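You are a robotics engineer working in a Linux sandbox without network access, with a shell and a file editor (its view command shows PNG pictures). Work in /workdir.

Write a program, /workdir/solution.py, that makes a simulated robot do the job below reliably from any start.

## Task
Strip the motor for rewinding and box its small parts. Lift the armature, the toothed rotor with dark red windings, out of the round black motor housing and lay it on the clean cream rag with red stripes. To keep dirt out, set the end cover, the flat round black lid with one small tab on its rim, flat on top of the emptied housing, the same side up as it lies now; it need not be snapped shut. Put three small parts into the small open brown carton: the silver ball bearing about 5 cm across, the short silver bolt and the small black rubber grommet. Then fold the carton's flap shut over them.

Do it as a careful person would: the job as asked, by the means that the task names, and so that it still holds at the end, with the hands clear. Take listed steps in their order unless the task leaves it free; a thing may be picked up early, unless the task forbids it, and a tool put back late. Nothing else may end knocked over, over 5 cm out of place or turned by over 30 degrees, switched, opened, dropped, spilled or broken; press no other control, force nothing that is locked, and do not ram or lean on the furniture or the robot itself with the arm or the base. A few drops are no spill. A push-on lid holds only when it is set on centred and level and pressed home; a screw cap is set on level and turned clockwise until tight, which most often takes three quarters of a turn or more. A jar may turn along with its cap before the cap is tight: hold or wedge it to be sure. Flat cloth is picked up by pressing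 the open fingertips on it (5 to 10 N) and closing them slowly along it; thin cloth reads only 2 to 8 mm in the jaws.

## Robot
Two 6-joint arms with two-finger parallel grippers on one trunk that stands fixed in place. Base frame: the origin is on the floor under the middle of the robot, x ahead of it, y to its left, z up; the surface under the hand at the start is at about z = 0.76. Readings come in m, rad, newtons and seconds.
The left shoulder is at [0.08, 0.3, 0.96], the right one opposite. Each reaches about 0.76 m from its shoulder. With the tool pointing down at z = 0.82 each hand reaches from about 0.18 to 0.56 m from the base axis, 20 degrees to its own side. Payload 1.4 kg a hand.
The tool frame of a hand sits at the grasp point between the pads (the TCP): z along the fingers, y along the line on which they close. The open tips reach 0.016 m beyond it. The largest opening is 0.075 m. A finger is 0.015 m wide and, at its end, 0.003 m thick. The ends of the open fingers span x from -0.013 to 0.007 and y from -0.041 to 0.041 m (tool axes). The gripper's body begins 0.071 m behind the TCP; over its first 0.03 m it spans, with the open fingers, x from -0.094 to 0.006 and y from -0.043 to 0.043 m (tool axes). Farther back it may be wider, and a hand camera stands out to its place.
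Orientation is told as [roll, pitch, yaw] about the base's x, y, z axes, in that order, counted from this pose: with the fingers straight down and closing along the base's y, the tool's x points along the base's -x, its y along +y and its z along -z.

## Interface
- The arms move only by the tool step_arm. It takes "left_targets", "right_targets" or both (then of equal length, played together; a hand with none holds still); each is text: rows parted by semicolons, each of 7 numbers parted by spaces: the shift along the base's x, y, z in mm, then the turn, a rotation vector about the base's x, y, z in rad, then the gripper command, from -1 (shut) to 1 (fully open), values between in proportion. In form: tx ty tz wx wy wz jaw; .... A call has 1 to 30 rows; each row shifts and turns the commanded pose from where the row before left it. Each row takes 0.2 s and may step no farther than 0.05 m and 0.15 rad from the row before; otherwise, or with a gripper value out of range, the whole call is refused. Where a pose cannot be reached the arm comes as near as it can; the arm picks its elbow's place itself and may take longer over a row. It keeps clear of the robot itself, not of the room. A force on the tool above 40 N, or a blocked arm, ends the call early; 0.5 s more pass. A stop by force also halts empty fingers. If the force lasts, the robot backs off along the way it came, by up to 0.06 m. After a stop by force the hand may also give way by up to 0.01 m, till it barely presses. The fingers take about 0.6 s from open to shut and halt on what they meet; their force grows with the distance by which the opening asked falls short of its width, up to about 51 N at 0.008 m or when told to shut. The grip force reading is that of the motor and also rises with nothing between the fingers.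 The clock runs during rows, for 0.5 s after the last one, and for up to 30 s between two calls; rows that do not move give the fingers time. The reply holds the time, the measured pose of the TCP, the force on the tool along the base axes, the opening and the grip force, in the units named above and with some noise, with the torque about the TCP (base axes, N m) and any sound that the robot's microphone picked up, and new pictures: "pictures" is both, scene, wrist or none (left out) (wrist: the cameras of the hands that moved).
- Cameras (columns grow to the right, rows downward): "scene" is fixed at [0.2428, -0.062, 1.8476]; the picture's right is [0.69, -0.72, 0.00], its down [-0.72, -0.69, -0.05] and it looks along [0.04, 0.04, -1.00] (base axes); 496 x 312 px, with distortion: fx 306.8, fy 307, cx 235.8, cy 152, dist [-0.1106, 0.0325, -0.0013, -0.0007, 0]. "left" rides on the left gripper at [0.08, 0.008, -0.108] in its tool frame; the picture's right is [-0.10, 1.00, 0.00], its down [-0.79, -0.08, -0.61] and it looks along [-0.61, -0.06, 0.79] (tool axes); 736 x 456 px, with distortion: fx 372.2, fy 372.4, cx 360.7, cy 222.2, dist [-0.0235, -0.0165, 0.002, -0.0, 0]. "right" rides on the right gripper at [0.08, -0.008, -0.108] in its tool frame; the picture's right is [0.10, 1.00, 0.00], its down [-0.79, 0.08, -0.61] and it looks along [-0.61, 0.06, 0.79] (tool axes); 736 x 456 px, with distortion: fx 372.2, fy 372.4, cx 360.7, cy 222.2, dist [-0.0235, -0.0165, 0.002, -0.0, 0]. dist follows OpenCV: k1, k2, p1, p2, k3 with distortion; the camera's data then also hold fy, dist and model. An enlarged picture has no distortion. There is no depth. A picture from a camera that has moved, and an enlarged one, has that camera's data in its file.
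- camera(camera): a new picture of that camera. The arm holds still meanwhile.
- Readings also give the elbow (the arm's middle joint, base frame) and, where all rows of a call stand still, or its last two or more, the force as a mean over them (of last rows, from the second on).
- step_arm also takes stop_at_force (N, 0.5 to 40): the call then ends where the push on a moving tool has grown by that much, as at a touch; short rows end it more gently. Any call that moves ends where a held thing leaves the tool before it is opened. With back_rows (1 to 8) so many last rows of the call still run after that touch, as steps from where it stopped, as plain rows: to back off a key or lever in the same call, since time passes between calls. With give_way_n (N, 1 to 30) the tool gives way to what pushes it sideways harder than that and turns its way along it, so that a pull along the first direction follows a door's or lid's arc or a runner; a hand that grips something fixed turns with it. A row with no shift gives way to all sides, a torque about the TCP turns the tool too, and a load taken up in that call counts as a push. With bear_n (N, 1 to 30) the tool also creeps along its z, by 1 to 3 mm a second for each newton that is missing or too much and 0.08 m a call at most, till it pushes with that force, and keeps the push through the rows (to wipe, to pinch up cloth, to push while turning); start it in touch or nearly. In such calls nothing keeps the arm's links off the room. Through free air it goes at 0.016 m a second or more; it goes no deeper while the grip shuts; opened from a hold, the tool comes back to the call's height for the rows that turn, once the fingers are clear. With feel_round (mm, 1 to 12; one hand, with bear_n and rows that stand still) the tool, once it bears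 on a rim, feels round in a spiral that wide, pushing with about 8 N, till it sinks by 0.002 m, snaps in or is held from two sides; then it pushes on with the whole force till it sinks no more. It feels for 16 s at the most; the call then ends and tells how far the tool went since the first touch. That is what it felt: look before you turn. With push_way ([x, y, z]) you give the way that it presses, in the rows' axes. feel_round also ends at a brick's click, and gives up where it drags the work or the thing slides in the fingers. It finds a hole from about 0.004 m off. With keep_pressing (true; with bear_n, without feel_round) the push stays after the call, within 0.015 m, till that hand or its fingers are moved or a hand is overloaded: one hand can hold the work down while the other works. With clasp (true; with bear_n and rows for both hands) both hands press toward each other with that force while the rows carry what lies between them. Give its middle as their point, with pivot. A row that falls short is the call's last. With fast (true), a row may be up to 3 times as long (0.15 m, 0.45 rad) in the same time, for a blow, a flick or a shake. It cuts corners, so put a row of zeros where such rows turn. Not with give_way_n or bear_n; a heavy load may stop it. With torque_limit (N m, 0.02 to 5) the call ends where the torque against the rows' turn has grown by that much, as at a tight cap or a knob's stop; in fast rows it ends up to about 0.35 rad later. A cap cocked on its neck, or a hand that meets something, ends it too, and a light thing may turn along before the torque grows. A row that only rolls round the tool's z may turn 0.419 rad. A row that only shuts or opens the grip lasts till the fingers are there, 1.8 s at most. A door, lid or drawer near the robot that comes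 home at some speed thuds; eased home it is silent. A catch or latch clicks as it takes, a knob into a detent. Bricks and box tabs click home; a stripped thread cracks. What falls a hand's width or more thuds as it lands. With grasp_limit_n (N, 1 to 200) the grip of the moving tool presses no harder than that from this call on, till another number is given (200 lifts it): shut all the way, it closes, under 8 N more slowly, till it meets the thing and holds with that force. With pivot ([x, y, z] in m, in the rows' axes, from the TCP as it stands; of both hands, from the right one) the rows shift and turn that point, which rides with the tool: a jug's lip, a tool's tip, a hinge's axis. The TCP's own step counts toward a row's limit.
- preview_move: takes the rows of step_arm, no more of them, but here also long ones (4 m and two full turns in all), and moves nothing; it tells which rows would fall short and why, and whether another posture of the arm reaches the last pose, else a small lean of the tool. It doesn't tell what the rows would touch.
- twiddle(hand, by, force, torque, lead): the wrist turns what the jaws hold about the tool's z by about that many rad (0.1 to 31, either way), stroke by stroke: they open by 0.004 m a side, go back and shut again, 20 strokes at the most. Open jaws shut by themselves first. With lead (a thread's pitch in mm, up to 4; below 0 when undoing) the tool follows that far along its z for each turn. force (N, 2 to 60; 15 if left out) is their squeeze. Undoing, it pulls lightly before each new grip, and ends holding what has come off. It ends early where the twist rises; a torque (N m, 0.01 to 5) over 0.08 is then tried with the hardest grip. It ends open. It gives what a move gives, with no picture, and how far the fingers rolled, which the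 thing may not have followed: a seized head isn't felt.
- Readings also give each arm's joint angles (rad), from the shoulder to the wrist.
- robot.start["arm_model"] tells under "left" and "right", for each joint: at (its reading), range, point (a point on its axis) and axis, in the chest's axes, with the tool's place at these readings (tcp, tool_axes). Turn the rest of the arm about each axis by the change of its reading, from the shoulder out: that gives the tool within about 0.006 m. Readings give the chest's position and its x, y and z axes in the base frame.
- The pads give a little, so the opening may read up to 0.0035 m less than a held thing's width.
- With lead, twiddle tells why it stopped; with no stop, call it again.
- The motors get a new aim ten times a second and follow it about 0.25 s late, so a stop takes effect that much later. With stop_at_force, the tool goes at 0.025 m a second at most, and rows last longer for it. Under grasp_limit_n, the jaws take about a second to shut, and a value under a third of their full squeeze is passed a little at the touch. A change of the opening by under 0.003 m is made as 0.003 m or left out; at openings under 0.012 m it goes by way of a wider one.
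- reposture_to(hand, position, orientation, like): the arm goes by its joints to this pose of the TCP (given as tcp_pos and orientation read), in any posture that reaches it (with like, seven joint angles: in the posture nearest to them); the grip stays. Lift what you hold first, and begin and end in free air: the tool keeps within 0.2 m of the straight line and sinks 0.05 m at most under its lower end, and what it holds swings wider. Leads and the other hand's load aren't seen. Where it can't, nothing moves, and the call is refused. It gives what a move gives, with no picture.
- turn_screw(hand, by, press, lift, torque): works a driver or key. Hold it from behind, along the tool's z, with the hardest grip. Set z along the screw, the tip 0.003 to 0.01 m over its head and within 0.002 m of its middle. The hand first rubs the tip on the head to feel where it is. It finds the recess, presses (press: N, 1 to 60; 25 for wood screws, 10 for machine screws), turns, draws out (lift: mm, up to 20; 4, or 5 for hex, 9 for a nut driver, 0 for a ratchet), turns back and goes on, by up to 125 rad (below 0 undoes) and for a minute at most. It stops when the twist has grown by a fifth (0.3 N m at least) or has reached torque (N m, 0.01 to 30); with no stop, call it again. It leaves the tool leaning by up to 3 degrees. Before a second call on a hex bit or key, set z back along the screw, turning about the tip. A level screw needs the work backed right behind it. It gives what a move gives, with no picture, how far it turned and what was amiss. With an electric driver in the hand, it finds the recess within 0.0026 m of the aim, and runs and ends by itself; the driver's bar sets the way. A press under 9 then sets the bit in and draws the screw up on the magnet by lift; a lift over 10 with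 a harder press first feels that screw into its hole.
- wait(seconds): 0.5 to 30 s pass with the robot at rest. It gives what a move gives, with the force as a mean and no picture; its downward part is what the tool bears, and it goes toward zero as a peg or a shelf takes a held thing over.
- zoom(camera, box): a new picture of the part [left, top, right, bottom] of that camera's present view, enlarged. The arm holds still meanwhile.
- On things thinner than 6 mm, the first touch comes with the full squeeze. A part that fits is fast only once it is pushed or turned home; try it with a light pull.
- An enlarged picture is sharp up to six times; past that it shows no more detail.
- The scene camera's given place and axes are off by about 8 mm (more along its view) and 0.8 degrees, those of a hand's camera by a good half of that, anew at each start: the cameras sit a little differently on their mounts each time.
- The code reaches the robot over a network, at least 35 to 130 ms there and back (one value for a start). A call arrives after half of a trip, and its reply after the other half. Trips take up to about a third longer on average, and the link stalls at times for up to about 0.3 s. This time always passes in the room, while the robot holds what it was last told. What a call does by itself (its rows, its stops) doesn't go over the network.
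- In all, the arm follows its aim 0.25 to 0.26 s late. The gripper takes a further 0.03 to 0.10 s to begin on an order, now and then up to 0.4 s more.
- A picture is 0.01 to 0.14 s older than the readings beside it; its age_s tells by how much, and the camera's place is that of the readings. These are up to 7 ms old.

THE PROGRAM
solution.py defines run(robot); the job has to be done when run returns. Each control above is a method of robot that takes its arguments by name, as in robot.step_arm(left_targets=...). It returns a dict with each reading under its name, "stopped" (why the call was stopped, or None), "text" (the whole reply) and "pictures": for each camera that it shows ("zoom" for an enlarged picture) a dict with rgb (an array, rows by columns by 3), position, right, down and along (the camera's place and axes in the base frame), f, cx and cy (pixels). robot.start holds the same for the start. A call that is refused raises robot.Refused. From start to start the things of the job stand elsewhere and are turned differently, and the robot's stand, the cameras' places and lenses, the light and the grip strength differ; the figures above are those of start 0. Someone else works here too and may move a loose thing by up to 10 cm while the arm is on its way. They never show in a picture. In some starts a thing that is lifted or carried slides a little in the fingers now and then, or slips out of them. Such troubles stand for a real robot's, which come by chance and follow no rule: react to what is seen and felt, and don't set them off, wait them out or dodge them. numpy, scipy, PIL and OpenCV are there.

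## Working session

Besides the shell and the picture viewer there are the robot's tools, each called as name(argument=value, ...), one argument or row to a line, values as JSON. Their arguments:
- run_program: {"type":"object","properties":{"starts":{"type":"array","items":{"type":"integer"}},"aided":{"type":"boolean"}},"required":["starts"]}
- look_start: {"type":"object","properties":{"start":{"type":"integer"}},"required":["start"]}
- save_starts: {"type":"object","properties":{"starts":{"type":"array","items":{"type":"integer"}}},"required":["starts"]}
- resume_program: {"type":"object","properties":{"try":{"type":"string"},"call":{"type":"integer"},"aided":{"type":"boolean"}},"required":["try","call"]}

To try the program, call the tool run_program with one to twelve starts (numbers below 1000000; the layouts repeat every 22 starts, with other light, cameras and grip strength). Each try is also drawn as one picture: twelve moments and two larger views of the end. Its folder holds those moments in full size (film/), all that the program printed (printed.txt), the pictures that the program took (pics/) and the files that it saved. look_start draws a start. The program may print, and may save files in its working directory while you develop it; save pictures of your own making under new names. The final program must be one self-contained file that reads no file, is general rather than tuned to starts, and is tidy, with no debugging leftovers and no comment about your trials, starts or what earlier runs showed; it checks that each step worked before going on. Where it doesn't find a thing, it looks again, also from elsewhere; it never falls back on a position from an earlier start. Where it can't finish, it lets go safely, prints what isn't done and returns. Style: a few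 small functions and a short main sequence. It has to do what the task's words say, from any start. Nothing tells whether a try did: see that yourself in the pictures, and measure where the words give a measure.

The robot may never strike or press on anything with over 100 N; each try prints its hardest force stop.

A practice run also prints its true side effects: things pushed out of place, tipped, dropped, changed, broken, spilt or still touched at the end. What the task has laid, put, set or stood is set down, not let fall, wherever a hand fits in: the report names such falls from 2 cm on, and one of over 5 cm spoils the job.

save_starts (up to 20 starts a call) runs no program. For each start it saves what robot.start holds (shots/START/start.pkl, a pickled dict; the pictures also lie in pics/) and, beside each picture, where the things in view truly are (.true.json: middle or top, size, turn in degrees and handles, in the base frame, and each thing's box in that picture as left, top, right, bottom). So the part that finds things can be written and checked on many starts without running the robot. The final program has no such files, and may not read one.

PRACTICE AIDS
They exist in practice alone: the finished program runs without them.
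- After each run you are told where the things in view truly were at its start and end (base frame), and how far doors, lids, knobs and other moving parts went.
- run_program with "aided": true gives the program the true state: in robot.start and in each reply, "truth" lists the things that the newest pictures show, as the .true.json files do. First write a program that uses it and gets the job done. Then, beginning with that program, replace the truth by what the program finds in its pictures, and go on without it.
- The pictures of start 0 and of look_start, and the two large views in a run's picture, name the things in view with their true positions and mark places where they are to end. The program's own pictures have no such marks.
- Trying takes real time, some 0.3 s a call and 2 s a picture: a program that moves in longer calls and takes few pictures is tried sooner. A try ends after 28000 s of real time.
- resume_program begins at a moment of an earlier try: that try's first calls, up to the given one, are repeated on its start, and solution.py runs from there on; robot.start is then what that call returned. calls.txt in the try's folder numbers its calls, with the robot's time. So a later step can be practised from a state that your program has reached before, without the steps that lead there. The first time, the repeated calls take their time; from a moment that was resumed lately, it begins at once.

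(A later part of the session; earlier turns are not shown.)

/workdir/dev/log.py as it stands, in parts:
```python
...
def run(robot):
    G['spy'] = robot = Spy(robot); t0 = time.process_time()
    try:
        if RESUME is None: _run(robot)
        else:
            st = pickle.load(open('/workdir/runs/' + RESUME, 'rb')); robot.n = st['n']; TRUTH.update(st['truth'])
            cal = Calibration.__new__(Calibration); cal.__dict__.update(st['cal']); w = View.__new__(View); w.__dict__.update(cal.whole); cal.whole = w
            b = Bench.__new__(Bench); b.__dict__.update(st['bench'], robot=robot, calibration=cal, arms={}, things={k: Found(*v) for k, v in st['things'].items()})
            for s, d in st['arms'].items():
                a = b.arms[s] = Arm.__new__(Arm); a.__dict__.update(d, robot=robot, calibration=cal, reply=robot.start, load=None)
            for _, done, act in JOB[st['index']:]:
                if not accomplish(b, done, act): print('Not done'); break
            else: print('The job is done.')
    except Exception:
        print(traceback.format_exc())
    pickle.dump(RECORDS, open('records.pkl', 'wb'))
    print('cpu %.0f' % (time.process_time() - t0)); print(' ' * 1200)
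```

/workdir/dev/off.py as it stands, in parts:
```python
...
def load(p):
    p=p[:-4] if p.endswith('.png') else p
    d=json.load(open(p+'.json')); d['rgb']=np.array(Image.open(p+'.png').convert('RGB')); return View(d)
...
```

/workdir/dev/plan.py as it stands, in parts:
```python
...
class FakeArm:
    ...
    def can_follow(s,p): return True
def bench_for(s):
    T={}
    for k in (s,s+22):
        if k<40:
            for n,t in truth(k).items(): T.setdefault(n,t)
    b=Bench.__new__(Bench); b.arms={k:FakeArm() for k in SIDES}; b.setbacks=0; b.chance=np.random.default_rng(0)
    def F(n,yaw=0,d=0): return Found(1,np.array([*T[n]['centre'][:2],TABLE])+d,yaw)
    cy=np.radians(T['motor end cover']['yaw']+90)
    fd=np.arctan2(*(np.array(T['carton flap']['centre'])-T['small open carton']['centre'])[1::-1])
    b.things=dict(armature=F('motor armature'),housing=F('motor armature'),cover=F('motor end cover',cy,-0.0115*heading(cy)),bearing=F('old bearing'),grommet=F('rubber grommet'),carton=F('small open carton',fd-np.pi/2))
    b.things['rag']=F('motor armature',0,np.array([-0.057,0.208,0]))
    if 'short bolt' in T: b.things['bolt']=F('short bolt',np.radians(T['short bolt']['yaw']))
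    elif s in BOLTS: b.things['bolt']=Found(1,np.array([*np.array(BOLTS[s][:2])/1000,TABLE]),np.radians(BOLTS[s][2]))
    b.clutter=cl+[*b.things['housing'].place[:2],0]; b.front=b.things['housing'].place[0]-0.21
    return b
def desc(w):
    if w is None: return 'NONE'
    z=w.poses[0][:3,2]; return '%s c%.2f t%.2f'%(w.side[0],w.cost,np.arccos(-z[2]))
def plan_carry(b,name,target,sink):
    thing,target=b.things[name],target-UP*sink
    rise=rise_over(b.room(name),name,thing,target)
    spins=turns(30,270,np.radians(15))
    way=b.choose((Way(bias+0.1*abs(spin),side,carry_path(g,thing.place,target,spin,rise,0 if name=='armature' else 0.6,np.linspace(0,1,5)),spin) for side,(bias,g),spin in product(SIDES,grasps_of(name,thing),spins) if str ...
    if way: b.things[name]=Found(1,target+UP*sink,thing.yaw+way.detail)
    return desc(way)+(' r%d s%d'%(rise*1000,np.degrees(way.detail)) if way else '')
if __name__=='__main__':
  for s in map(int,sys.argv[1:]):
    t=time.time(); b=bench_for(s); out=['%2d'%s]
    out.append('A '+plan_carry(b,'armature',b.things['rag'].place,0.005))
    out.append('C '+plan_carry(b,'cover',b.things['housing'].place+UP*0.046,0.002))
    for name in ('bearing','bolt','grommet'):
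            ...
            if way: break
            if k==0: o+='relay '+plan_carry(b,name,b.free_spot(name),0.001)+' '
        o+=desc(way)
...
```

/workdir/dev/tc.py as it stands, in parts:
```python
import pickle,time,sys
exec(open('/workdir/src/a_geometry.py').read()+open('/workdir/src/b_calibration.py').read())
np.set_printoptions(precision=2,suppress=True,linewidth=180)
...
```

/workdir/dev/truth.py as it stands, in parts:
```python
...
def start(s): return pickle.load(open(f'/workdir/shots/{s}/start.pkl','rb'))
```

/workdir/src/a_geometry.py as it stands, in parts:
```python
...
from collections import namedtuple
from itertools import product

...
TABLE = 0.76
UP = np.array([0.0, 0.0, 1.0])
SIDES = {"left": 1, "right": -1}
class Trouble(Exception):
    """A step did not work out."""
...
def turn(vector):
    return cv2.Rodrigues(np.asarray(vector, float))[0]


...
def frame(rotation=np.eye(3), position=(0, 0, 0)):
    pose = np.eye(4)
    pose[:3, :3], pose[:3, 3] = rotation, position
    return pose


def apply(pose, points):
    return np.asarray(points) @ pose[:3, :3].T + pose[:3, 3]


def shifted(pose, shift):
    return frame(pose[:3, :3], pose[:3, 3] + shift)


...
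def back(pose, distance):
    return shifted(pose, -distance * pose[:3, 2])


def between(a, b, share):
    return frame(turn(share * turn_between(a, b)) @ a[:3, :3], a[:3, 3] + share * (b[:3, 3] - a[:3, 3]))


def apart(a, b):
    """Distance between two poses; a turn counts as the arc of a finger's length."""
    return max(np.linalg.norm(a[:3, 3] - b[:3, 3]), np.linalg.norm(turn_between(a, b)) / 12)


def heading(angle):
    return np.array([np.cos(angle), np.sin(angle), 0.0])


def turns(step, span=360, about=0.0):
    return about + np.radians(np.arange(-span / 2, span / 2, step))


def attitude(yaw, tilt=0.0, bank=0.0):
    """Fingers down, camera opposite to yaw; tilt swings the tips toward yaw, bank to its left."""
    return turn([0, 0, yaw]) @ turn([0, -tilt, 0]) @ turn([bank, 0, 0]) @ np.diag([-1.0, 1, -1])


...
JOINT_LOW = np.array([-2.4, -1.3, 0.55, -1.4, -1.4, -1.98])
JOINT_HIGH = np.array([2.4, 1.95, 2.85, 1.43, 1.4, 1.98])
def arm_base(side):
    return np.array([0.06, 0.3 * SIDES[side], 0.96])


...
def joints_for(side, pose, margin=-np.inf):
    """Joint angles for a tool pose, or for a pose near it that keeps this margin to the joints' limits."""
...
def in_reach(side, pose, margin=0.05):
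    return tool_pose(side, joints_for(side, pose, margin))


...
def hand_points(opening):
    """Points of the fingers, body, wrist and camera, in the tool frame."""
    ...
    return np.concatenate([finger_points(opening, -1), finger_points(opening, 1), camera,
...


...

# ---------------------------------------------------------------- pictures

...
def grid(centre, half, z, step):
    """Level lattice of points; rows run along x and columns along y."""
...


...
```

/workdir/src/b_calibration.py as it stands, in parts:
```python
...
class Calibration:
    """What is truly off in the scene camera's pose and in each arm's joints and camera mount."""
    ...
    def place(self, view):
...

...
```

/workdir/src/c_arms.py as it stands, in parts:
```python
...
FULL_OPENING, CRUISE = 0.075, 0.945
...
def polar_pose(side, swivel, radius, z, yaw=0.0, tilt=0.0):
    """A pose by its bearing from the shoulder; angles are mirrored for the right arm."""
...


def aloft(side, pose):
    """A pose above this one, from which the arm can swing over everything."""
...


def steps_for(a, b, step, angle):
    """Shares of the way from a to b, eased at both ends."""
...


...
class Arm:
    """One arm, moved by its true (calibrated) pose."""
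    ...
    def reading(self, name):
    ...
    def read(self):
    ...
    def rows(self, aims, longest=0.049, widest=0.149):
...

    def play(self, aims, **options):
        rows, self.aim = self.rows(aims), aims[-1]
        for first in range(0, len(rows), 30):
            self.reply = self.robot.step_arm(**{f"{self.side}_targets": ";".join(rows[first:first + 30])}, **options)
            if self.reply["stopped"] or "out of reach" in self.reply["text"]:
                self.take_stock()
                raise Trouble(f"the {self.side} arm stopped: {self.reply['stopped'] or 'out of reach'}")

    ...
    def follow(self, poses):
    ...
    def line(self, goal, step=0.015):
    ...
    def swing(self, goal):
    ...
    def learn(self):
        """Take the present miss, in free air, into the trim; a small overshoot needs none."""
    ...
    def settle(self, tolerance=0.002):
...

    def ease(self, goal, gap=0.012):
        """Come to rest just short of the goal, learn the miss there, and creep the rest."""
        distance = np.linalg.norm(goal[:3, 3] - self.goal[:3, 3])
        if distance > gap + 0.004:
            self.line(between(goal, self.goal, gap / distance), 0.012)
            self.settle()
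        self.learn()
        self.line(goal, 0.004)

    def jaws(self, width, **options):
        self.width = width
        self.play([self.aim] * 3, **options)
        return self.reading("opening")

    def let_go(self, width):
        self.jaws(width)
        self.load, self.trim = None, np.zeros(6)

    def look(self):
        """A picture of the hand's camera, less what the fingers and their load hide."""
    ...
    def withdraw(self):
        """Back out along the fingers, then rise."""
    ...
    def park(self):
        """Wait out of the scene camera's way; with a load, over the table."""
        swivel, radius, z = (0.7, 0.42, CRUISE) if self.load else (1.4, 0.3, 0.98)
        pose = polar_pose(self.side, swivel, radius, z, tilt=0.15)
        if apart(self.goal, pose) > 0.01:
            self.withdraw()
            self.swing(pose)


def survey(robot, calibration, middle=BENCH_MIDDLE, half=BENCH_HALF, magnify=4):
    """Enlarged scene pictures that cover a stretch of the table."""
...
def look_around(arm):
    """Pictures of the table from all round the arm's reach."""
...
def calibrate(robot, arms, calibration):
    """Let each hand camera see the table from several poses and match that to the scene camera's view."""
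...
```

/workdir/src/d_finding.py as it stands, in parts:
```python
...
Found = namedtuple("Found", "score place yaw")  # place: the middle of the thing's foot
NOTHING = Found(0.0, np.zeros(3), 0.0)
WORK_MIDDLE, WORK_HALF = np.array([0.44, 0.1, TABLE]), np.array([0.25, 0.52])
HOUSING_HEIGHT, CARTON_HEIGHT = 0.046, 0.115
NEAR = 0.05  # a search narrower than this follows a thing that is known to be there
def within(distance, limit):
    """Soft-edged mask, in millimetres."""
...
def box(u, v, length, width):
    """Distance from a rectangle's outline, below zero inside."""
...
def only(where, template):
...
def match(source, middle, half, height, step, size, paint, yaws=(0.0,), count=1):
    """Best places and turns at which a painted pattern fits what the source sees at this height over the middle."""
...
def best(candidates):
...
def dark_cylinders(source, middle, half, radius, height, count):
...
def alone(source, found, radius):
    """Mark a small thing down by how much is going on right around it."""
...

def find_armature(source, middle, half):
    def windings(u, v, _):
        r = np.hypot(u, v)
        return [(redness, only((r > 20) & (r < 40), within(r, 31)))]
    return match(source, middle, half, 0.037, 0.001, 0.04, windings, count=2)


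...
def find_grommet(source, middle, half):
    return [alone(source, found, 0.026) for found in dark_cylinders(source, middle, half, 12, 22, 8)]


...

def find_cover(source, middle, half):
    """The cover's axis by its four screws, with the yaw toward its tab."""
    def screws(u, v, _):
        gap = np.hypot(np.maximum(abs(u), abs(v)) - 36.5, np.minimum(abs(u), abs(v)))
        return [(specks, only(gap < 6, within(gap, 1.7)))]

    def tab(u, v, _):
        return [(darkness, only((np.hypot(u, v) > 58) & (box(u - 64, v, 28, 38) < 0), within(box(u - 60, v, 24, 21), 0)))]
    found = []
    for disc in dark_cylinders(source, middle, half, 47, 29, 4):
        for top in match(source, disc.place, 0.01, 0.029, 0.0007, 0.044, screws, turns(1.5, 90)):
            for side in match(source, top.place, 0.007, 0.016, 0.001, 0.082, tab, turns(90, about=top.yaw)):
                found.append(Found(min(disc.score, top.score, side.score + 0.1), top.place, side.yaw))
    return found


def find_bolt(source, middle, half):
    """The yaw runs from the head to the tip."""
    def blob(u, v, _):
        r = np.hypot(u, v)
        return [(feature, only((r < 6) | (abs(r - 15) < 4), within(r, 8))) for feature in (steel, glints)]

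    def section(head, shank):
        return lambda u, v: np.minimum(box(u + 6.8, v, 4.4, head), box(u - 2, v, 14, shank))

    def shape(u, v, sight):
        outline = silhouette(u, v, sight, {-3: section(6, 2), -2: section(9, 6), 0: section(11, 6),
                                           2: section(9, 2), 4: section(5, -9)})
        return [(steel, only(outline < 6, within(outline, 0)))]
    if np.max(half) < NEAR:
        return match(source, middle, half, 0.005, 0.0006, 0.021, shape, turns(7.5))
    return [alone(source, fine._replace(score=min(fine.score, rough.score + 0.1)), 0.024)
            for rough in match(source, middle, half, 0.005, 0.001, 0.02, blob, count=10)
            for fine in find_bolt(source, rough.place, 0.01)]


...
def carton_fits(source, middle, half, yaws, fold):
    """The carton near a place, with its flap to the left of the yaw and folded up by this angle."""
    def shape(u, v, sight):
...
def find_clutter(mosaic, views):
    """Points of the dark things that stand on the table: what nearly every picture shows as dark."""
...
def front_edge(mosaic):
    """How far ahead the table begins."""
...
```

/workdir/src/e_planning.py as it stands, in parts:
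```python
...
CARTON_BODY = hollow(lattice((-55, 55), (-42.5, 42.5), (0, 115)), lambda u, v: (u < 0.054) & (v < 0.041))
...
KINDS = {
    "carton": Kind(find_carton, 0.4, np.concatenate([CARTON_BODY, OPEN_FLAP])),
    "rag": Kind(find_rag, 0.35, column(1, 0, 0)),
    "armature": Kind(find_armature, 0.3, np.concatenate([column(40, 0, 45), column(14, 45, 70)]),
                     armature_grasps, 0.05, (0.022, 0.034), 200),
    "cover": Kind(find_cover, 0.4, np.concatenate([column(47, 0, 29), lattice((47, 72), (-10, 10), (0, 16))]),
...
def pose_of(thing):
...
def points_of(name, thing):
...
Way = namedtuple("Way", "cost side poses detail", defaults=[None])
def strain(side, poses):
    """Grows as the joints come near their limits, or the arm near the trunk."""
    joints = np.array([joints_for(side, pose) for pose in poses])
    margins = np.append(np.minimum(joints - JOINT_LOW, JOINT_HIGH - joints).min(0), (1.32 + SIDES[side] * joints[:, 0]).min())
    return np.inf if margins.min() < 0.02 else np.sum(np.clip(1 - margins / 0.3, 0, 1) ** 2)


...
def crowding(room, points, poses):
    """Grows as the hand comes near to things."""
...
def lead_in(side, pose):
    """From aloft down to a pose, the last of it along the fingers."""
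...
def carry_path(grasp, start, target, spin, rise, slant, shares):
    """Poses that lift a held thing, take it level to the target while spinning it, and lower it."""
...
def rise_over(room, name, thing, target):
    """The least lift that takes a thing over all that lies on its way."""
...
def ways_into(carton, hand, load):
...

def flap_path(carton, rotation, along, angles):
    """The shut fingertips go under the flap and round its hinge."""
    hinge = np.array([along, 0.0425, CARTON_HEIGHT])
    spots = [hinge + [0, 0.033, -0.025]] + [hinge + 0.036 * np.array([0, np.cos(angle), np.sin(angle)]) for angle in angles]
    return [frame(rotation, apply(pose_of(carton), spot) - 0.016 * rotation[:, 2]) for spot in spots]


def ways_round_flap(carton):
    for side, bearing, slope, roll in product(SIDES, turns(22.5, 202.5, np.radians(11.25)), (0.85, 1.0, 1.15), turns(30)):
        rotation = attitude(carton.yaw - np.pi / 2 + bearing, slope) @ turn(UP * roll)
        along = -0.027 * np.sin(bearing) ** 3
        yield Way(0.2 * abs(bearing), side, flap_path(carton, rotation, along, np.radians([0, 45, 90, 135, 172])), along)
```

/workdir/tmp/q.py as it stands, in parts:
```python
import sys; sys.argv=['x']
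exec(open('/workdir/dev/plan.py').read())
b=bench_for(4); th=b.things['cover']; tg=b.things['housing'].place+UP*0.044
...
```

View /workdir/tmp/a.png

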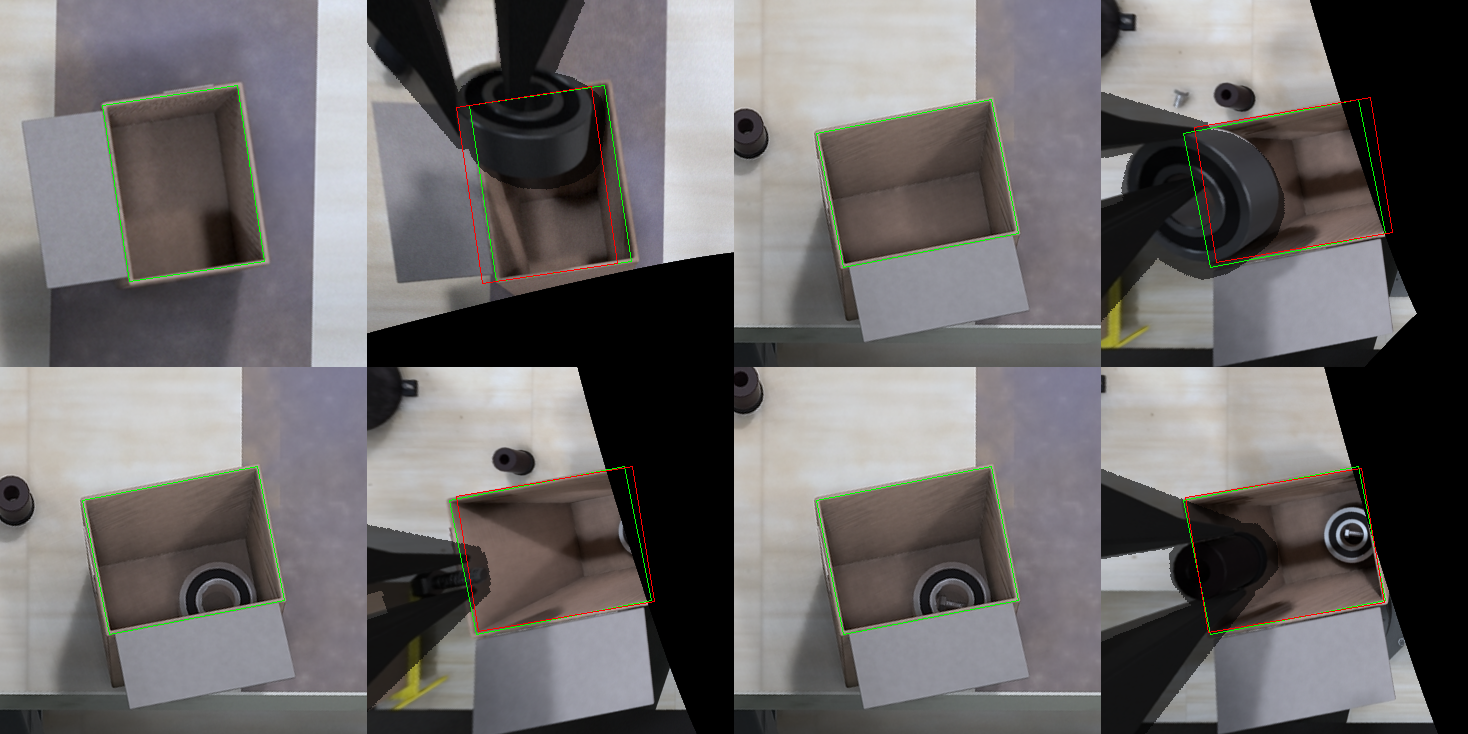

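```bash
cd /workdir && python3 - <<'EOF'
p='src/d_finding.py'; s=open(p).read()
a=s.index('def find_cover('); b=s.index('def find_bolt(')
s=s[:a]+'''def cover_tops(source, middle, half, yaws):
    def screws(u, v, _):
        gap = np.hypot(np.maximum(abs(u), abs(v)) - 36.5, np.minimum(abs(u), abs(v)))
        return [(specks, only(gap < 6, within(gap, 1.7)))]
    return match(source, middle, half, 0.029, 0.0007, 0.044, screws, yaws)


def find_cover(source, middle, half):
    """The cover's axis by its four screws, with the yaw toward its tab."""
    def tab(u, v, _):
        return [(darkness, only((np.hypot(u, v) > 58) & (box(u - 64, v, 28, 38) < 0), within(box(u - 60, v, 24, 21), 0)))]
    return [Found(min(disc.score, top.score, side.score + 0.1), top.place, side.yaw)
            for disc in dark_cylinders(source, middle, half, 47, 29, 4)
            for top in cover_tops(source, disc.place, 0.012, turns(1.5, 90))
            for side in match(source, top.place, 0.007, 0.016, 0.001, 0.082, tab, turns(90, about=top.yaw))]


'''+s[b:]
s=s.replace('''    return [alone(source, found, 0.026) for found in dark_cylinders(source, middle, half, 12, 22, 8)]''','''    if np.max(half) < NEAR:
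        return dark_cylinders(source, middle, half, 12, 22, 1)
    return [alone(source, found, 0.026) for found in dark_cylinders(source, middle, half, 12, 22, 8)]''')
open(p,'w').write(s)

p='src/c_arms.py'; s=open(p).read()
s=s.replace('''    def play(self, aims, **options):
        rows, self.aim = self.rows(aims), aims[-1]
''','''    def play(self, aims, **options):
        rows, self.aim = self.rows(aims), aims[-1]
''')
s=s.replace('''    def jaws(self, width, **options):''','''    def touch_down(self, goal):
        """Lower the load until something bears it, and leave its weight there."""
        self.ease(goal)
        for _ in range(5):
            self.line(shifted(self.goal, -0.005 * UP), 0.003)
            if self.pose()[2, 3] - self.goal[2, 3] > 0.005:
                self.trim = np.zeros(6)
                self.follow([self.pose()])
                return True
        return False

    def jaws(self, width, **options):''')
s=s.replace('''        """Wait out of the scene camera's way; with a load, over the table."""
        swivel, radius, z = (0.7, 0.42, CRUISE) if self.load else (1.4, 0.3, 0.98)
        pose = polar_pose(self.side, swivel, radius, z, tilt=0.15)
        if apart(self.goal, pose) > 0.01:
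            self.withdraw()
            self.swing(pose)
''','''        """Wait out of the scene camera's way."""
        pose = polar_pose(self.side, 1.4, 0.3, 0.98, tilt=0.15)
        for _ in range(3):
            if apart(self.goal, pose) > 0.01:
                with suppress(Trouble):
                    self.withdraw()
                with suppress(Trouble):
                    self.swing(pose if self.goal[2, 3] > CRUISE - 0.04 else aloft(self.side, self.goal))
''')
open(p,'w').write(s)

p='src/a_geometry.py'; s=open(p).read()
s=s.replace("from itertools import product","from contextlib import suppress\nfrom itertools import product")
open(p,'w').write(s)

p='src/e_planning.py'; s=open(p).read()
s=s.replace('''    """Grows as the joints come near their limits, or the arm near the trunk."""
    joints = np.array([joints_for(side, pose) for pose in poses])
    margins = np.append(np.minimum(joints - JOINT_LOW, JOINT_HIGH - joints).min(0), (1.32 + SIDES[side] * joints[:, 0]).min())
    return np.inf if margins.min() < 0.02 else np.sum(np.clip(1 - margins / 0.3, 0, 1) ** 2)
''','''    """Grows as the joints come near their limits, the arm near the trunk, or the elbow near to straight."""
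    joints = np.array([joints_for(side, pose) for pose in poses])
    inward = np.max(-SIDES[side] * joints[:, 0])
    margins = np.append(np.minimum(joints - JOINT_LOW, JOINT_HIGH - joints).min(0), 1.32 - inward)
    stretch = 2 * max(1.05 - joints[:, 2].min(), 0) ** 2
    return np.inf if margins.min() < 0.02 else np.sum(np.clip(1 - margins / 0.3, 0, 1) ** 2) + stretch
''')
a=s.index('def flap_path(')
s=s[:a]+'''def flap_path(carton, rotation, along, angles):
    """The shut fingertips go in under the flap, deep enough to pass its edge, and then round its hinge."""
    hinge, slope = np.array([along, 0.0425, CARTON_HEIGHT]), np.arccos(-rotation[2, 2])
    spots = [[0, 0.034, 0.008 - (0.02 + 0.021 * np.cos(slope)) / np.sin(slope)]]
    spots += [0.036 * np.array([0, np.cos(angle), np.sin(angle)]) for angle in angles]
    return [frame(rotation, apply(pose_of(carton), hinge + spot) - 0.016 * rotation[:, 2]) for spot in spots]


def ways_round_flap(carton):
    bearings = turns(22.5, 202.5, np.radians(11.25))
    for side, bearing, slope, roll in product(SIDES, bearings, (0.55, 0.7, 0.85, 1.0), turns(30)):
        rotation = attitude(carton.yaw - np.pi / 2 + bearing, slope) @ turn(UP * roll)
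        along = -0.03 * np.sin(bearing) ** 3
        poses = flap_path(carton, rotation, along, np.radians([0, 45, 90, 135, 172]))
        yield Way(0.3 * abs(bearing) + 2 * (1 - slope) ** 2, side, poses, along)
'''
open(p,'w').write(s)
EOF
cat > src/f_job.py <<'EOF'

# ---------------------------------------------------------------- the bench

Load = namedtuple("Load", "name points refuge")  # refuge: a tool pose at which it can be set down
PARTS = ("bearing", "bolt", "grommet")


class Bench:
    """The arms, and what is known of the things on the table."""

    def __init__(self, robot):
        self.robot, self.calibration = robot, Calibration(robot.start["pictures"]["scene"])
        self.arms = {side: Arm(robot, side, self.calibration) for side in SIDES}
        self.things, self.unseen, self.boxed = {}, set(KINDS), set()
        self.let_downs, self.tried, self.fold = [], [], None
        self.front, self.clutter = 0.0, np.zeros((0, 3))

    def get_ready(self):
        mosaic, views = calibrate(self.robot, list(self.arms.values()), self.calibration)
        for name in KINDS:
            self.locate(name, [mosaic]) or self.locate(name, views)
        self.front, clutter = front_edge(mosaic), find_clutter(mosaic, views)
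        for name, thing in self.things.items():
            distance = cKDTree(points_of(name, thing)[:, :2]).query(clutter[:, :2])[0]
            clutter = clutter[distance > 0.012 + 0.3 * KINDS[name].shape[:, 2].max()]
        self.clutter = clutter[clutter[:, 0] > self.front + 0.02]

    def plausible(self, name, found):
        """Not the cover taken for the housing, nor a place where a close look has time and again shown nothing."""
        if name == "housing" and "cover" in self.things and gap(found.place, self.things["cover"].place) < 0.03:
            return False
        let_downs = sum(other == name and gap(found.place, place) < 0.015 for other, place in self.let_downs)
        return found.score >= KINDS[name].least and let_downs < 3

    def search(self, name, sources, middle, half):
        """Of several pictures, two have to agree."""
        seen = [found for source in sources for found in KINDS[name].find(source, middle, half) if self.plausible(name, found)]
        return best(found for found in seen if len(sources) == 1 or sum(gap(found.place, other.place) < 0.01 for other in seen) > 1)

    def locate(self, name, sources):
        """Look for a thing where it was, and then all over."""
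        found = NOTHING
        if name in self.things:
            found = self.search(name, sources, self.things[name].place, 0.01 + 0.4 * KINDS[name].shape[:, 0].max())
        if not found.score:
            found = self.search(name, sources, WORK_MIDDLE, WORK_HALF)
        if not found.score:
            self.unseen.add(name)
            return False
        self.things[name] = found
        self.unseen.discard(name)
        return True

    def look_over(self):
        for arm in self.arms.values():
            arm.park()
        mosaic = survey(self.robot, self.calibration, WORK_MIDDLE, WORK_HALF)
        for name in KINDS:
            if name == "carton" and self.fold is not None:
                self.check_flap(mosaic)
            elif name in self.boxed:
                self.check_boxed(name, mosaic)
            elif not (name == "housing" and self.covered()):
                self.locate(name, [mosaic])

    def check_boxed(self, name, source):
        """A part that is seen lying outside has not gone into the carton."""
        carton = self.things["carton"]
        found = self.search(name, [source], carton.place, 0.2)
        u, v, _ = apply(np.linalg.inv(pose_of(carton)), found.place)
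        if found.score > KINDS[name].least + 0.05 and box(u, v, 0.11, 0.085) > 0.005:
            self.things[name] = found
            self.boxed.discard(name)
            self.unseen.discard(name)

    def check_flap(self, source):
        carton = self.things["carton"]
        fits = [(best(carton_fits(source, carton.place, 0.03, turns(5, 55, carton.yaw), fold)), fold)
                for fold in np.radians([12, 50, 90, 125, 150, 180])]
        found, self.fold = max(fits, key=lambda fit: fit[0].score)
        if found.score:
            self.things["carton"] = found

    def covered(self):
        return "cover" in self.things and self.things["cover"].place[2] > TABLE + 0.02

    def need(self, name):
        """What the scene camera does not show is looked for with the hands' cameras."""
        views = []
        for arm in self.arms.values():
            if name in self.unseen:
                views += look_around(arm)
                self.locate(name, views)
        if name in self.unseen:
            raise Trouble(f"the {name} is not in sight")
        return self.things[name]

    def room(self, *without):
        return cKDTree(np.concatenate(
            [self.clutter] + [points_of(name, thing) for name, thing in self.things.items() if name not in without]))

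    def choose(self, ways, hindrance, limit=np.inf):
        """The cheapest way that the arm can go; one that has been tried counts as dearer."""
        ways = list(ways)
        queue = [(way.cost + strain(way.side, way.poses), index, False) for index, way in enumerate(ways)]
        heapq.heapify(queue)
        while queue and queue[0][0] < limit:
            cost, index, complete = heapq.heappop(queue)
            way = ways[index]
            if not complete:
                tries = sum(apart(way.poses[0], pose) < 0.02 for pose in self.tried)
                heapq.heappush(queue, (cost + hindrance(way) + 0.3 * tries, index, True))
            elif self.arms[way.side].can_follow(lead_in(way.side, way.poses[0])[:3] + way.poses):
                self.tried.append(way.poses[0])
                return way._replace(cost=cost)
        return None

    def hindrance(self, name):
        """For ways that begin and end with the fingers round this thing."""
        room, hand = self.room(name), hand_points(KINDS[name].opening)
        return lambda way: crowding(room, hand, lead_in(way.side, way.poses[0]) + way.poses
                                    + (lead_in(way.side, way.poses[-1]) if len(way.poses) > 1 else []))

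    def free_spot(self, name):
        """A bare place that both arms reach."""
        spots = grid([self.front + 0.17, 0.04], [0.1, 0.12], TABLE, 0.01).reshape(-1, 3)
        free = np.minimum(self.room(name).query(spots + UP * 0.02)[0], 0.12)
        far = sum(np.clip(np.linalg.norm((spots - arm_base(side))[:, :2], axis=1) - 0.4, 0, None) for side in SIDES)
        return spots[np.argmax(free - 0.3 * far)]


# ---------------------------------------------------------------- handling

def grasps_of(name, thing):
    return KINDS[name].grasps(thing, KINDS[name].opening)


def track(name, view, thing):
    """The thing close to where it was. The cover's body may hide its tab, so its screws have to do."""
    if name == "cover":
        return best(cover_tops(view, thing.place, 0.018, turns(1.5, 60, thing.yaw)))
    return best(KINDS[name].find(view, thing.place, 0.018))


def sight(bench, arm, name, grasp):
    """Look at a thing with the hand's camera, and return the grasp for where it is now."""
    seen = track(name, arm.look(), bench.things[name])
    if seen.score < KINDS[name].least:
        bench.let_downs.append((name, bench.things[name].place))
        raise Trouble(f"the {name} is not where it was")
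    bench.things[name] = seen
    near = min((pose for _, pose in grasps_of(name, seen)), key=lambda pose: apart(pose, grasp))
    if apart(near, grasp) > 0.03:
        raise Trouble(f"the {name} has been turned")
    return near


def lookout(arm, name, thing, grasp, distance):
    """The hand turned as for the grasp, with the thing's top in sight just clear of the fingers."""
    top = thing.place + UP * KINDS[name].shape[:, 2].max()
    return in_reach(arm.side, frame(grasp[:3, :3], top + grasp[:3, :3] @ [0.45 * distance - 0.03, 0, -distance]))


def close_in(bench, arm, name, grasp):
    """Look from afar and then from close by, until the looks agree."""
    afar = lookout(arm, name, bench.things[name], grasp, 0.095)
    arm.swing(aloft(arm.side, afar))
    arm.line(afar)
    grasp = sight(bench, arm, name, grasp)
    if name == "cover":
        arm.line(lookout(arm, name, bench.things[name], grasp, 0.045))
        grasp = sight(bench, arm, name, grasp)
    arm.line(in_reach(arm.side, back(grasp, 0.06)))
    for _ in range(0 if name == "cover" else 3):
        arm.line(back(grasp, 0.035))
        before, grasp = grasp, sight(bench, arm, name, grasp)
        if apart(before, grasp) < 0.004:
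            break
    return grasp


def pick_up(bench, name, way):
    arm, kind = bench.arms[way.side], KINDS[name]
    arm.width = kind.opening
    grasp = close_in(bench, arm, name, way.poses[0])
    arm.ease(grasp)
    if not kind.held[0] < arm.jaws(0, grasp_limit_n=kind.force) < kind.held[1]:
        arm.let_go(kind.opening)
        raise Trouble(f"the fingers missed the {name}")
    arm.load = Load(name, apply(np.linalg.inv(grasp), points_of(name, bench.things[name])), grasp)
    return grasp


def holds(arm):
    return arm.reading("opening") > KINDS[arm.load.name].held[0]


def check_hold(arm):
    if not holds(arm):
        raise Trouble(f"the {arm.load.name} has slipped out")


def plan_carry(bench, name, target):
    """A way to take a thing level to the target, and how to get its path from the grasp as it turns out."""
    rise = rise_over(bench.room(name), name, bench.things[name], target)

    def path(grasp, spin, shares=np.linspace(0, 1, 5)):
        return carry_path(grasp, bench.things[name].place, target, spin, rise, 0 if name == "armature" else 0.6, shares)
    ways = (Way(bias + 0.1 * abs(spin), side, path(grasp, spin), spin)
            for side, (bias, grasp) in product(SIDES, grasps_of(name, bench.things[name])) if strain(side, [grasp]) < np.inf
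            for spin in turns(30, 270, np.radians(15)))
    way = bench.choose(ways, bench.hindrance(name))
    if not way:
        raise Trouble(f"there is no way to carry the {name}")
    return way, path


def carry(bench, name, target):
    """Take a thing level to the target and set it down there."""
    bench.need(name)
    way, path = plan_carry(bench, name, target)
    arm, grasp = bench.arms[way.side], pick_up(bench, name, way)
    _, lifted, *level, down = path(grasp, way.detail, [0, *steps_for(way.poses[1], way.poses[-2], 0.02, 0.1)])
    arm.line(between(grasp, lifted, 0.3), 0.005)
    arm.learn()
    arm.line(lifted, 0.008)
    if name == "armature":
        arm.load = arm.load._replace(refuge=down)
    arm.settle(0.004)
    arm.follow(level)
    arm.settle()
    check_hold(arm)
    if not arm.touch_down(down):
        raise Trouble(f"nothing bears the {name}")
    arm.let_go(KINDS[name].opening)
    bench.things[name] = bench.things[name]._replace(place=target, yaw=bench.things[name].yaw + way.detail)


def mark_boxed(bench, name):
    bench.boxed.add(name)
    bench.things.pop(name, None)


def drop_in(bench, arm):
    """Lower the load into the carton and let go of it there."""
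    name, carton, release = arm.load.name, bench.things["carton"], arm.reading("opening") + 0.006
    way = bench.choose(ways_into(carton, hand_points(release), arm.load.points[::3]), lambda way: 0)
    if not way:
        raise Trouble("there is no way into the carton")
    above, *inside = way.poses
    arm.swing(aloft(arm.side, above))
    seen = track("carton", arm.look(), carton)
    if seen.score < 0.3 or gap(seen.place, carton.place) > 0.013:
        raise Trouble("the carton is not where it was")
    arm.line(above)
    arm.settle()
    for pose in inside:
        check_hold(arm)
        arm.learn()
        arm.line(pose, 0.008)
    arm.let_go(release)
    mark_boxed(bench, name)
    for pose in [*inside[-2::-1], above]:
        arm.line(pose)


def recover(bench):
    """Free the hands: what they still hold is set down, and what fell over the carton's mouth lies in it."""
    for arm in bench.arms.values():
        if not arm.load:
            continue
        name, refuge = arm.load.name, arm.load.refuge
        with suppress(Trouble):
            arm.jaws(0)
        if holds(arm):
            for move, pose in [(arm.line, aloft(arm.side, arm.goal)), (arm.swing, aloft(arm.side, refuge)), (arm.touch_down, refuge)]:
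                with suppress(Trouble):
                    move(pose)
        elif name in PARTS and gap(arm.pose()[:3, 3], bench.things["carton"].place) < 0.08:
            mark_boxed(bench, name)
        with suppress(Trouble):
            arm.let_go(arm.reading("opening") + 0.012)


# ---------------------------------------------------------------- the job

def armature_on_rag(bench):
    offset = apply(np.linalg.inv(pose_of(bench.need("rag"))), bench.need("armature").place)
    return abs(offset[:2]).max() < 0.045


def lay_armature(bench):
    carry(bench, "armature", bench.need("rag").place)


def cover_on_housing(bench):
    return gap(bench.need("cover").place, bench.need("housing").place) < 0.006 and bench.covered()


def set_cover(bench):
    carry(bench, "cover", bench.need("housing").place + UP * HOUSING_HEIGHT)


def parts_boxed(bench):
    return bench.boxed >= set(PARTS)


def box_part(bench):
    """The right hand boxes the next part; one that lies too far for it is first brought nearer."""
    name, arm = next(name for name in PARTS if name not in bench.boxed), bench.arms["right"]
    bench.need("carton")
    ways = (Way(bias, "right", [grasp]) for bias, grasp in grasps_of(name, bench.need(name)))
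    spot = bench.free_spot(name)
    way = bench.choose(ways, bench.hindrance(name), 0.8 if gap(spot, bench.things[name].place) > 0.06 else np.inf)
    if not way:
        return carry(bench, name, spot)
    pick_up(bench, name, way)
    arm.withdraw()
    check_hold(arm)
    drop_in(bench, arm)


def flap_shut(bench):
    return bench.fold is not None and bench.fold > 3


def shut_flap(bench):
    carton, hand = bench.need("carton"), hand_points(0)
    room, body = bench.room(), cKDTree(apply(pose_of(carton), CARTON_BODY))
    way = bench.choose(ways_round_flap(carton), lambda way: (
        crowding(room, hand, lead_in(way.side, way.poses[0]) + way.poses[:1]) + crowding(body, hand, way.poses[1:])))
    if not way:
        raise Trouble("there is no way under the flap")
    arm, rotation = bench.arms[way.side], way.poses[0][:3, :3]
    under, *round_hinge, shut = flap_path(carton, rotation, way.detail, np.radians([*range(-24, 166, 6), 180]))
    shut = shifted(shut, UP * (TABLE + CARTON_HEIGHT - 0.002 - apply(shut, hand[hand[:, 2] > 0.01])[:, 2].min()))
    arm.width, bench.fold = 0, 0.0
    top, _, hover, *_ = lead_in(arm.side, under)
    arm.swing(top)
    arm.line(hover)
    arm.settle()
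    arm.line(under, 0.008)
    arm.line(round_hinge[0], 0.006)
    arm.learn()
    arm.follow(round_hinge)
    arm.learn()
    arm.line(shut, 0.002)
    arm.line(shifted(shut, UP * 0.03))


JOB = [("lay the armature on the rag", armature_on_rag, lay_armature, 6),
       ("set the cover on the housing", cover_on_housing, set_cover, 6),
       ("put the bearing, the bolt and the grommet into the carton", parts_boxed, box_part, 16),
       ("fold the flap shut", flap_shut, shut_flap, 5)]


def accomplish(bench, done, act, attempts):
    """Act and look again until the step is seen to be done."""
    bench.tried = []
    for attempt in range(attempts + 1):
        try:
            if done(bench):
                return True
            if attempt < attempts:
                act(bench)
        except Trouble as trouble:
            print(f"Setback: {trouble}.")
            recover(bench)
        bench.look_over()
    return False


def run(robot):
    bench = Bench(robot)
    bench.get_ready()
    for index, (_, *step) in enumerate(JOB):
        if not accomplish(bench, *step):
            print("Not done: " + "; ".join(task for task, *_ in JOB[index:]) + ".")
            return
    print("The job is done.")
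EOF
python3 - <<'EOF'
p='/workdir/src/a_geometry.py'; s=open(p).read()
s=s.replace('''def heading(angle):''','''def gap(a, b):
    """Level distance between two points."""
    return np.hypot(*(a - b)[:2])


def heading(angle):''')
open(p,'w').write(s)
p='/workdir/src/d_finding.py'; s=open(p).read()
s=s.replace('''        gap = np.hypot(np.maximum(abs(u), abs(v)) - 36.5, np.minimum(abs(u), abs(v)))
        return [(specks, only(gap < 6, within(gap, 1.7)))]''','''        off = np.hypot(np.maximum(abs(u), abs(v)) - 36.5, np.minimum(abs(u), abs(v)))
        return [(specks, only(off < 6, within(off, 1.7)))]''')
open(p,'w').write(s)
p='/workdir/src/c_arms.py'; s=open(p).read()
s=s.replace("def ease(self, goal, gap=0.012):","def ease(self, goal, short=0.012):").replace("if distance > gap + 0.004:","if distance > short + 0.004:").replace("between(goal, self.goal, gap / distance)","between(goal, self.goal, short / distance)")
s=s.replace('''        self.jaws(width)
        self.load, self.trim = None, np.zeros(6)''','''        self.load = None
        self.jaws(width)
        self.trim = np.zeros(6)''')
open(p,'w').write(s)
p='/workdir/dev/plan.py'; s=open(p).read()
s=s.replace("b.setbacks=0; b.chance=np.random.default_rng(0)","b.tried=[]")
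a=s.index('def plan_carry'); b=s.index("if __name__")
s=s[:a]+'''def pc(b,name,target):
    thing=b.things[name]
    try: way,_=plan_carry(b,name,target)
    except Trouble: return 'NONE'
    b.things[name]=Found(1,target,thing.yaw+way.detail)
    return desc(way)+' s%d'%np.degrees(way.detail)
'''+s[b:]
s=s.replace("plan_carry(b,'armature',b.things['rag'].place,0.005)","pc(b,'armature',b.things['rag'].place)").replace("plan_carry(b,'cover',b.things['housing'].place+UP*0.046,0.002)","pc(b,'cover',b.things['housing'].place+UP*0.046)").replace("plan_carry(b,name,b.free_spot(name),0.001)","pc(b,name,b.free_spot(name))").replace("0.7+k","0.8+k*9")
s=s.replace("return '%s c%.2f t%.2f'%(w.side[0],w.cost,np.arccos(-z[2]))","return '%s c%.2f t%.2f e%.2f'%(w.side[0],w.cost,np.arccos(-z[2]),joints_for(w.side,w.poses[0])[2])")
open(p,'w').write(s)
EOF
sed -i 's/^def back(pose, d).*//' dev/dbg.py
(python3 dev/plan.py $(seq 0 10) > tmp/p1.txt 2>&1 &) ; python3 dev/plan.py $(seq 11 21) > tmp/p2.txt 2>&1; sleep 20; cat tmp/p1.txt tmp/p2.txt
```

```text
 0 | A l c0.15 t0.00 e1.69 s0 | C l c0.32 t0.50 e1.33 s-30 | be r c0.41 t0.55 e0.86 in r c0.90 t0.22 e1.81 f40 | bo r c0.17 t0.35 e0.89 in r c0.70 t0.20 e1.90 f34 | gr r c0.03 t0.00 e1.34 in r c1.18 t0.40 e2.09 f54 | F l c0.12 t1.00 e2.18 0 1s
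 1 | A l c0.19 t0.00 e1.44 s0 | C l c0.48 t0.60 e0.87 s-30 | be r c0.17 t0.40 e1.03 in r c1.00 t0.22 e1.84 f44 | bo r c0.05 t0.20 e0.97 in r c0.80 t0.20 e1.79 f40 | gr r c0.00 t0.00 e1.06 in r c1.18 t0.40 e1.90 f55 | F r c1.65 t0.70 e2.67 0 2s
 2 | A l c0.17 t0.00 e1.47 s0 | C l c0.26 t0.50 e1.14 s0 | be relay l c0.00 t0.00 e2.41 s0 r c0.01 t0.00 e0.97 in r c1.10 t0.28 e1.66 f49 | gr r c0.00 t0.00 e1.36 in r c1.05 t0.14 e1.58 f49 | F l c0.12 t1.00 e1.66 0 1s
 3 | A l c0.15 t0.00 e1.65 s0 | C l c0.32 t0.50 e1.10 s-30 | be r c0.38 t0.55 e1.10 in r c0.90 t0.22 e1.84 f39 | bo r c0.15 t0.20 e1.63 in r c0.80 t0.20 e1.87 f39 | gr r c0.00 t0.00 e2.10 in r c1.20 t0.50 e2.12 f58 | F r c1.67 t1.00 e2.29 30 1s
 4 | A l c0.40 t0.30 e1.37 s0 | C l c1.41 t0.60 e0.61 s-30 | be relay l c0.00 t0.00 e2.13 s0 r c0.00 t0.00 e1.15 in r c1.10 t0.22 e1.75 f49 | bo relay l c0.02 t0.00 e1.83 s0 r c0.04 t0.20 e1.18 in r c0.71 t0.20 e1.59 f35 | gr relay l c0.04 t0.00 e1.10 s0 r c0.01 t0.00 e0.98 in r c1.18 t0.41 e1.66 f53 | F r c1.96 t0.70 e2.68 -1 2s
 5 | A l c0.17 t0.00 e1.47 s0 | C l c0.15 t0.30 e1.47 s29 | be r c0.40 t0.55 e0.88 in r c0.90 t0.22 e1.71 f39 | bo relay l c0.33 t0.50 e2.21 s-30 r c0.09 t0.20 e1.11 in r c0.80 t0.20 e1.83 f40 | gr r c0.00 t0.00 e1.56 in r c1.18 t0.40 e2.03 f54 | F r c1.51 t0.55 e1.59 1 2s
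 6 | A l c0.17 t0.00 e1.47 s0 | C l c0.38 t0.60 e1.61 s0 | be r c0.32 t0.55 e0.97 in r c0.90 t0.22 e1.48 f40 | bo r c0.65 t0.54 e1.04 in r c0.70 t0.30 e1.48 f34 | gr r c0.00 t0.00 e1.31 in r c1.20 t0.20 e1.50 f54 | F r c1.67 t1.00 e1.26 30 1s
 7 | A l c0.15 t0.00 e1.69 s0 | C l c0.32 t0.50 e1.33 s-30 | be relay l c0.00 t0.00 e2.46 s0 r c0.00 t0.00 e1.58 in r c1.10 t0.22 e1.63 f49 | gr r c0.00 t0.00 e1.27 in r c1.10 t0.30 e1.66 f54 | F r c0.12 t1.00 e2.41 0 1s
 8 | A l c0.15 t0.00 e1.69 s0 | C l c0.32 t0.50 e1.33 s-30 | be r c0.37 t0.40 e0.93 in r c1.00 t0.22 e1.98 f45 | bo r c0.04 t0.20 e1.24 in r c0.80 t0.20 e1.99 f40 | gr r c0.07 t0.20 e0.93 in r c1.18 t0.40 e2.14 f55 | F r c0.84 t0.85 e2.36 0 1s
 9 | A l c0.17 t0.00 e1.47 s0 | C l c0.34 t0.50 e0.96 s29 | be r c0.23 t0.40 e0.99 in r c1.00 t0.22 e1.58 f44 | bo r c0.25 t0.50 e1.06 in r c0.70 t0.20 e1.48 f35 | gr r c0.00 t0.00 e1.61 in r c1.18 t0.40 e1.60 f54 | F l c1.67 t1.00 e1.26 -30 1s
10 | A l c0.17 t0.00 e1.47 s0 | C l c0.34 t0.50 e0.96 s29 | be r c0.03 t0.00 e0.93 in r c1.10 t0.22 e1.77 f49 | gr r c0.16 t0.40 e1.10 in r c0.95 t0.10 e1.73 f44 | F r c2.30 t0.70 e2.75 1 1s
11 | A l c0.15 t0.00 e1.69 s0 | C l c0.10 t0.30 e1.83 s0 | be relay l c0.00 t0.00 e2.27 s0 r c0.00 t0.00 e1.53 in r c1.10 t0.22 e1.70 f49 | gr r c0.00 t0.00 e1.21 in r c1.05 t0.10 e1.67 f50 | F l c2.08 t1.00 e2.33 30 2s
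12 | A l c0.15 t0.00 e1.69 s0 | C l c0.10 t0.30 e1.79 s0 | be relay l c0.00 t0.00 e2.52 s0 r c0.00 t0.00 e2.05 in r c1.10 t0.28 e1.64 f49 | bo r c0.17 t0.35 e0.90 in r c0.85 t0.22 e1.77 f40 | gr r c0.00 t0.00 e1.48 in r c1.18 t0.40 e1.92 f54 | F r c0.15 t1.00 e1.75 0 2s
13 | A l c0.15 t0.00 e1.69 s0 | C l c0.23 t0.20 e1.14 s0 | be r c0.42 t0.55 e0.90 in r c0.90 t0.22 e2.06 f40 | bo r c0.08 t0.20 e1.17 in r c0.80 t0.20 e2.12 f40 | gr r c0.16 t0.40 e1.13 in r c1.10 t0.20 e2.00 f49 | F l c0.12 t1.00 e2.19 0 1s
14 | A l c0.15 t0.00 e1.65 s0 | C l c0.23 t0.20 e1.23 s0 | be r c0.00 t0.00 e1.11 in r c1.10 t0.28 e1.66 f50 | gr r c0.16 t0.40 e1.44 in r c1.04 t0.10 e1.42 f44 | F r c0.64 t1.00 e1.87 1 1s
15 | A l c0.15 t0.00 e1.69 s0 | C l c0.32 t0.50 e1.33 s-30 | be r c0.38 t0.55 e0.92 in r c1.00 t0.28 e1.73 f45 | bo relay l c0.36 t0.20 e1.14 s0 r c0.00 t0.00 e1.38 in r c0.80 t0.20 e1.88 f40 | gr r c0.15 t0.00 e0.83 in r c1.18 t0.40 e2.00 f54 | F r c0.12 t1.00 e2.14 0 2s
16 | A l c0.15 t0.00 e1.69 s0 | C l c0.15 t0.30 e1.77 s29 | be r c0.41 t0.55 e0.86 in r c0.90 t0.22 e1.88 f40 | bo r c0.53 t0.40 e0.99 in r c0.70 t0.20 e1.85 f35 | gr r c0.00 t0.00 e1.72 in r c1.18 t0.40 e1.92 f55 | F l c0.12 t1.00 e1.28 0 1s
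17 | A l c0.15 t0.00 e1.69 s0 | C l c0.32 t0.50 e1.33 s-30 | be r c0.51 t0.55 e0.86 in r c0.90 t0.22 e1.71 f39 | gr r c0.00 t0.00 e1.45 in r c1.05 t0.10 e1.60 f49 | F r c0.32 t0.85 e2.11 0 1s
18 | A l c0.17 t0.00 e1.47 s0 | C l c0.34 t0.50 e0.96 s29 | be relay l c0.00 t0.00 e2.26 s0 r c0.00 t0.00 e1.19 in r c1.10 t0.22 e1.49 f50 | bo r c0.33 t0.50 e0.85 in r c0.75 t0.22 e1.45 f35 | gr r c0.00 t0.00 e1.26 in r c1.19 t0.41 e1.40 f54 | F l c1.67 t1.00 e1.18 -30 1s
19 | A l c0.15 t0.00 e1.69 s0 | C l c0.32 t0.50 e1.33 s-30 | be r c0.52 t0.55 e1.04 in r c1.10 t0.28 e1.95 f44 | bo relay l c0.42 t0.50 e2.64 s0 r c0.07 t0.00 e0.86 in r c0.80 t0.20 e2.10 f39 | gr r c0.00 t0.00 e1.64 in r c1.18 t0.40 e2.12 f54 | F l c0.12 t1.00 e1.30 0 2s
20 | A l c0.15 t0.00 e1.69 s0 | C l c0.10 t0.30 e1.74 s0 | be r c0.10 t0.00 e1.01 in r c1.12 t0.44 e1.85 f49 | gr r c0.00 t0.00 e1.56 in r c1.05 t0.10 e1.87 f49 | F r c0.42 t1.00 e2.71 0 1s
21 | A l c0.15 t0.00 e1.65 s0 | C l c0.32 t0.50 e1.10 s-30 | be r c0.21 t0.40 e1.02 in r c1.00 t0.22 e2.05 f45 | bo r c0.06 t0.00 e1.00 in r c0.80 t0.20 e2.06 f40 | gr r c0.00 t0.00 e1.40 in r c1.20 t0.50 e2.20 f58 | F l c0.12 t1.00 e1.68 0 1s
```

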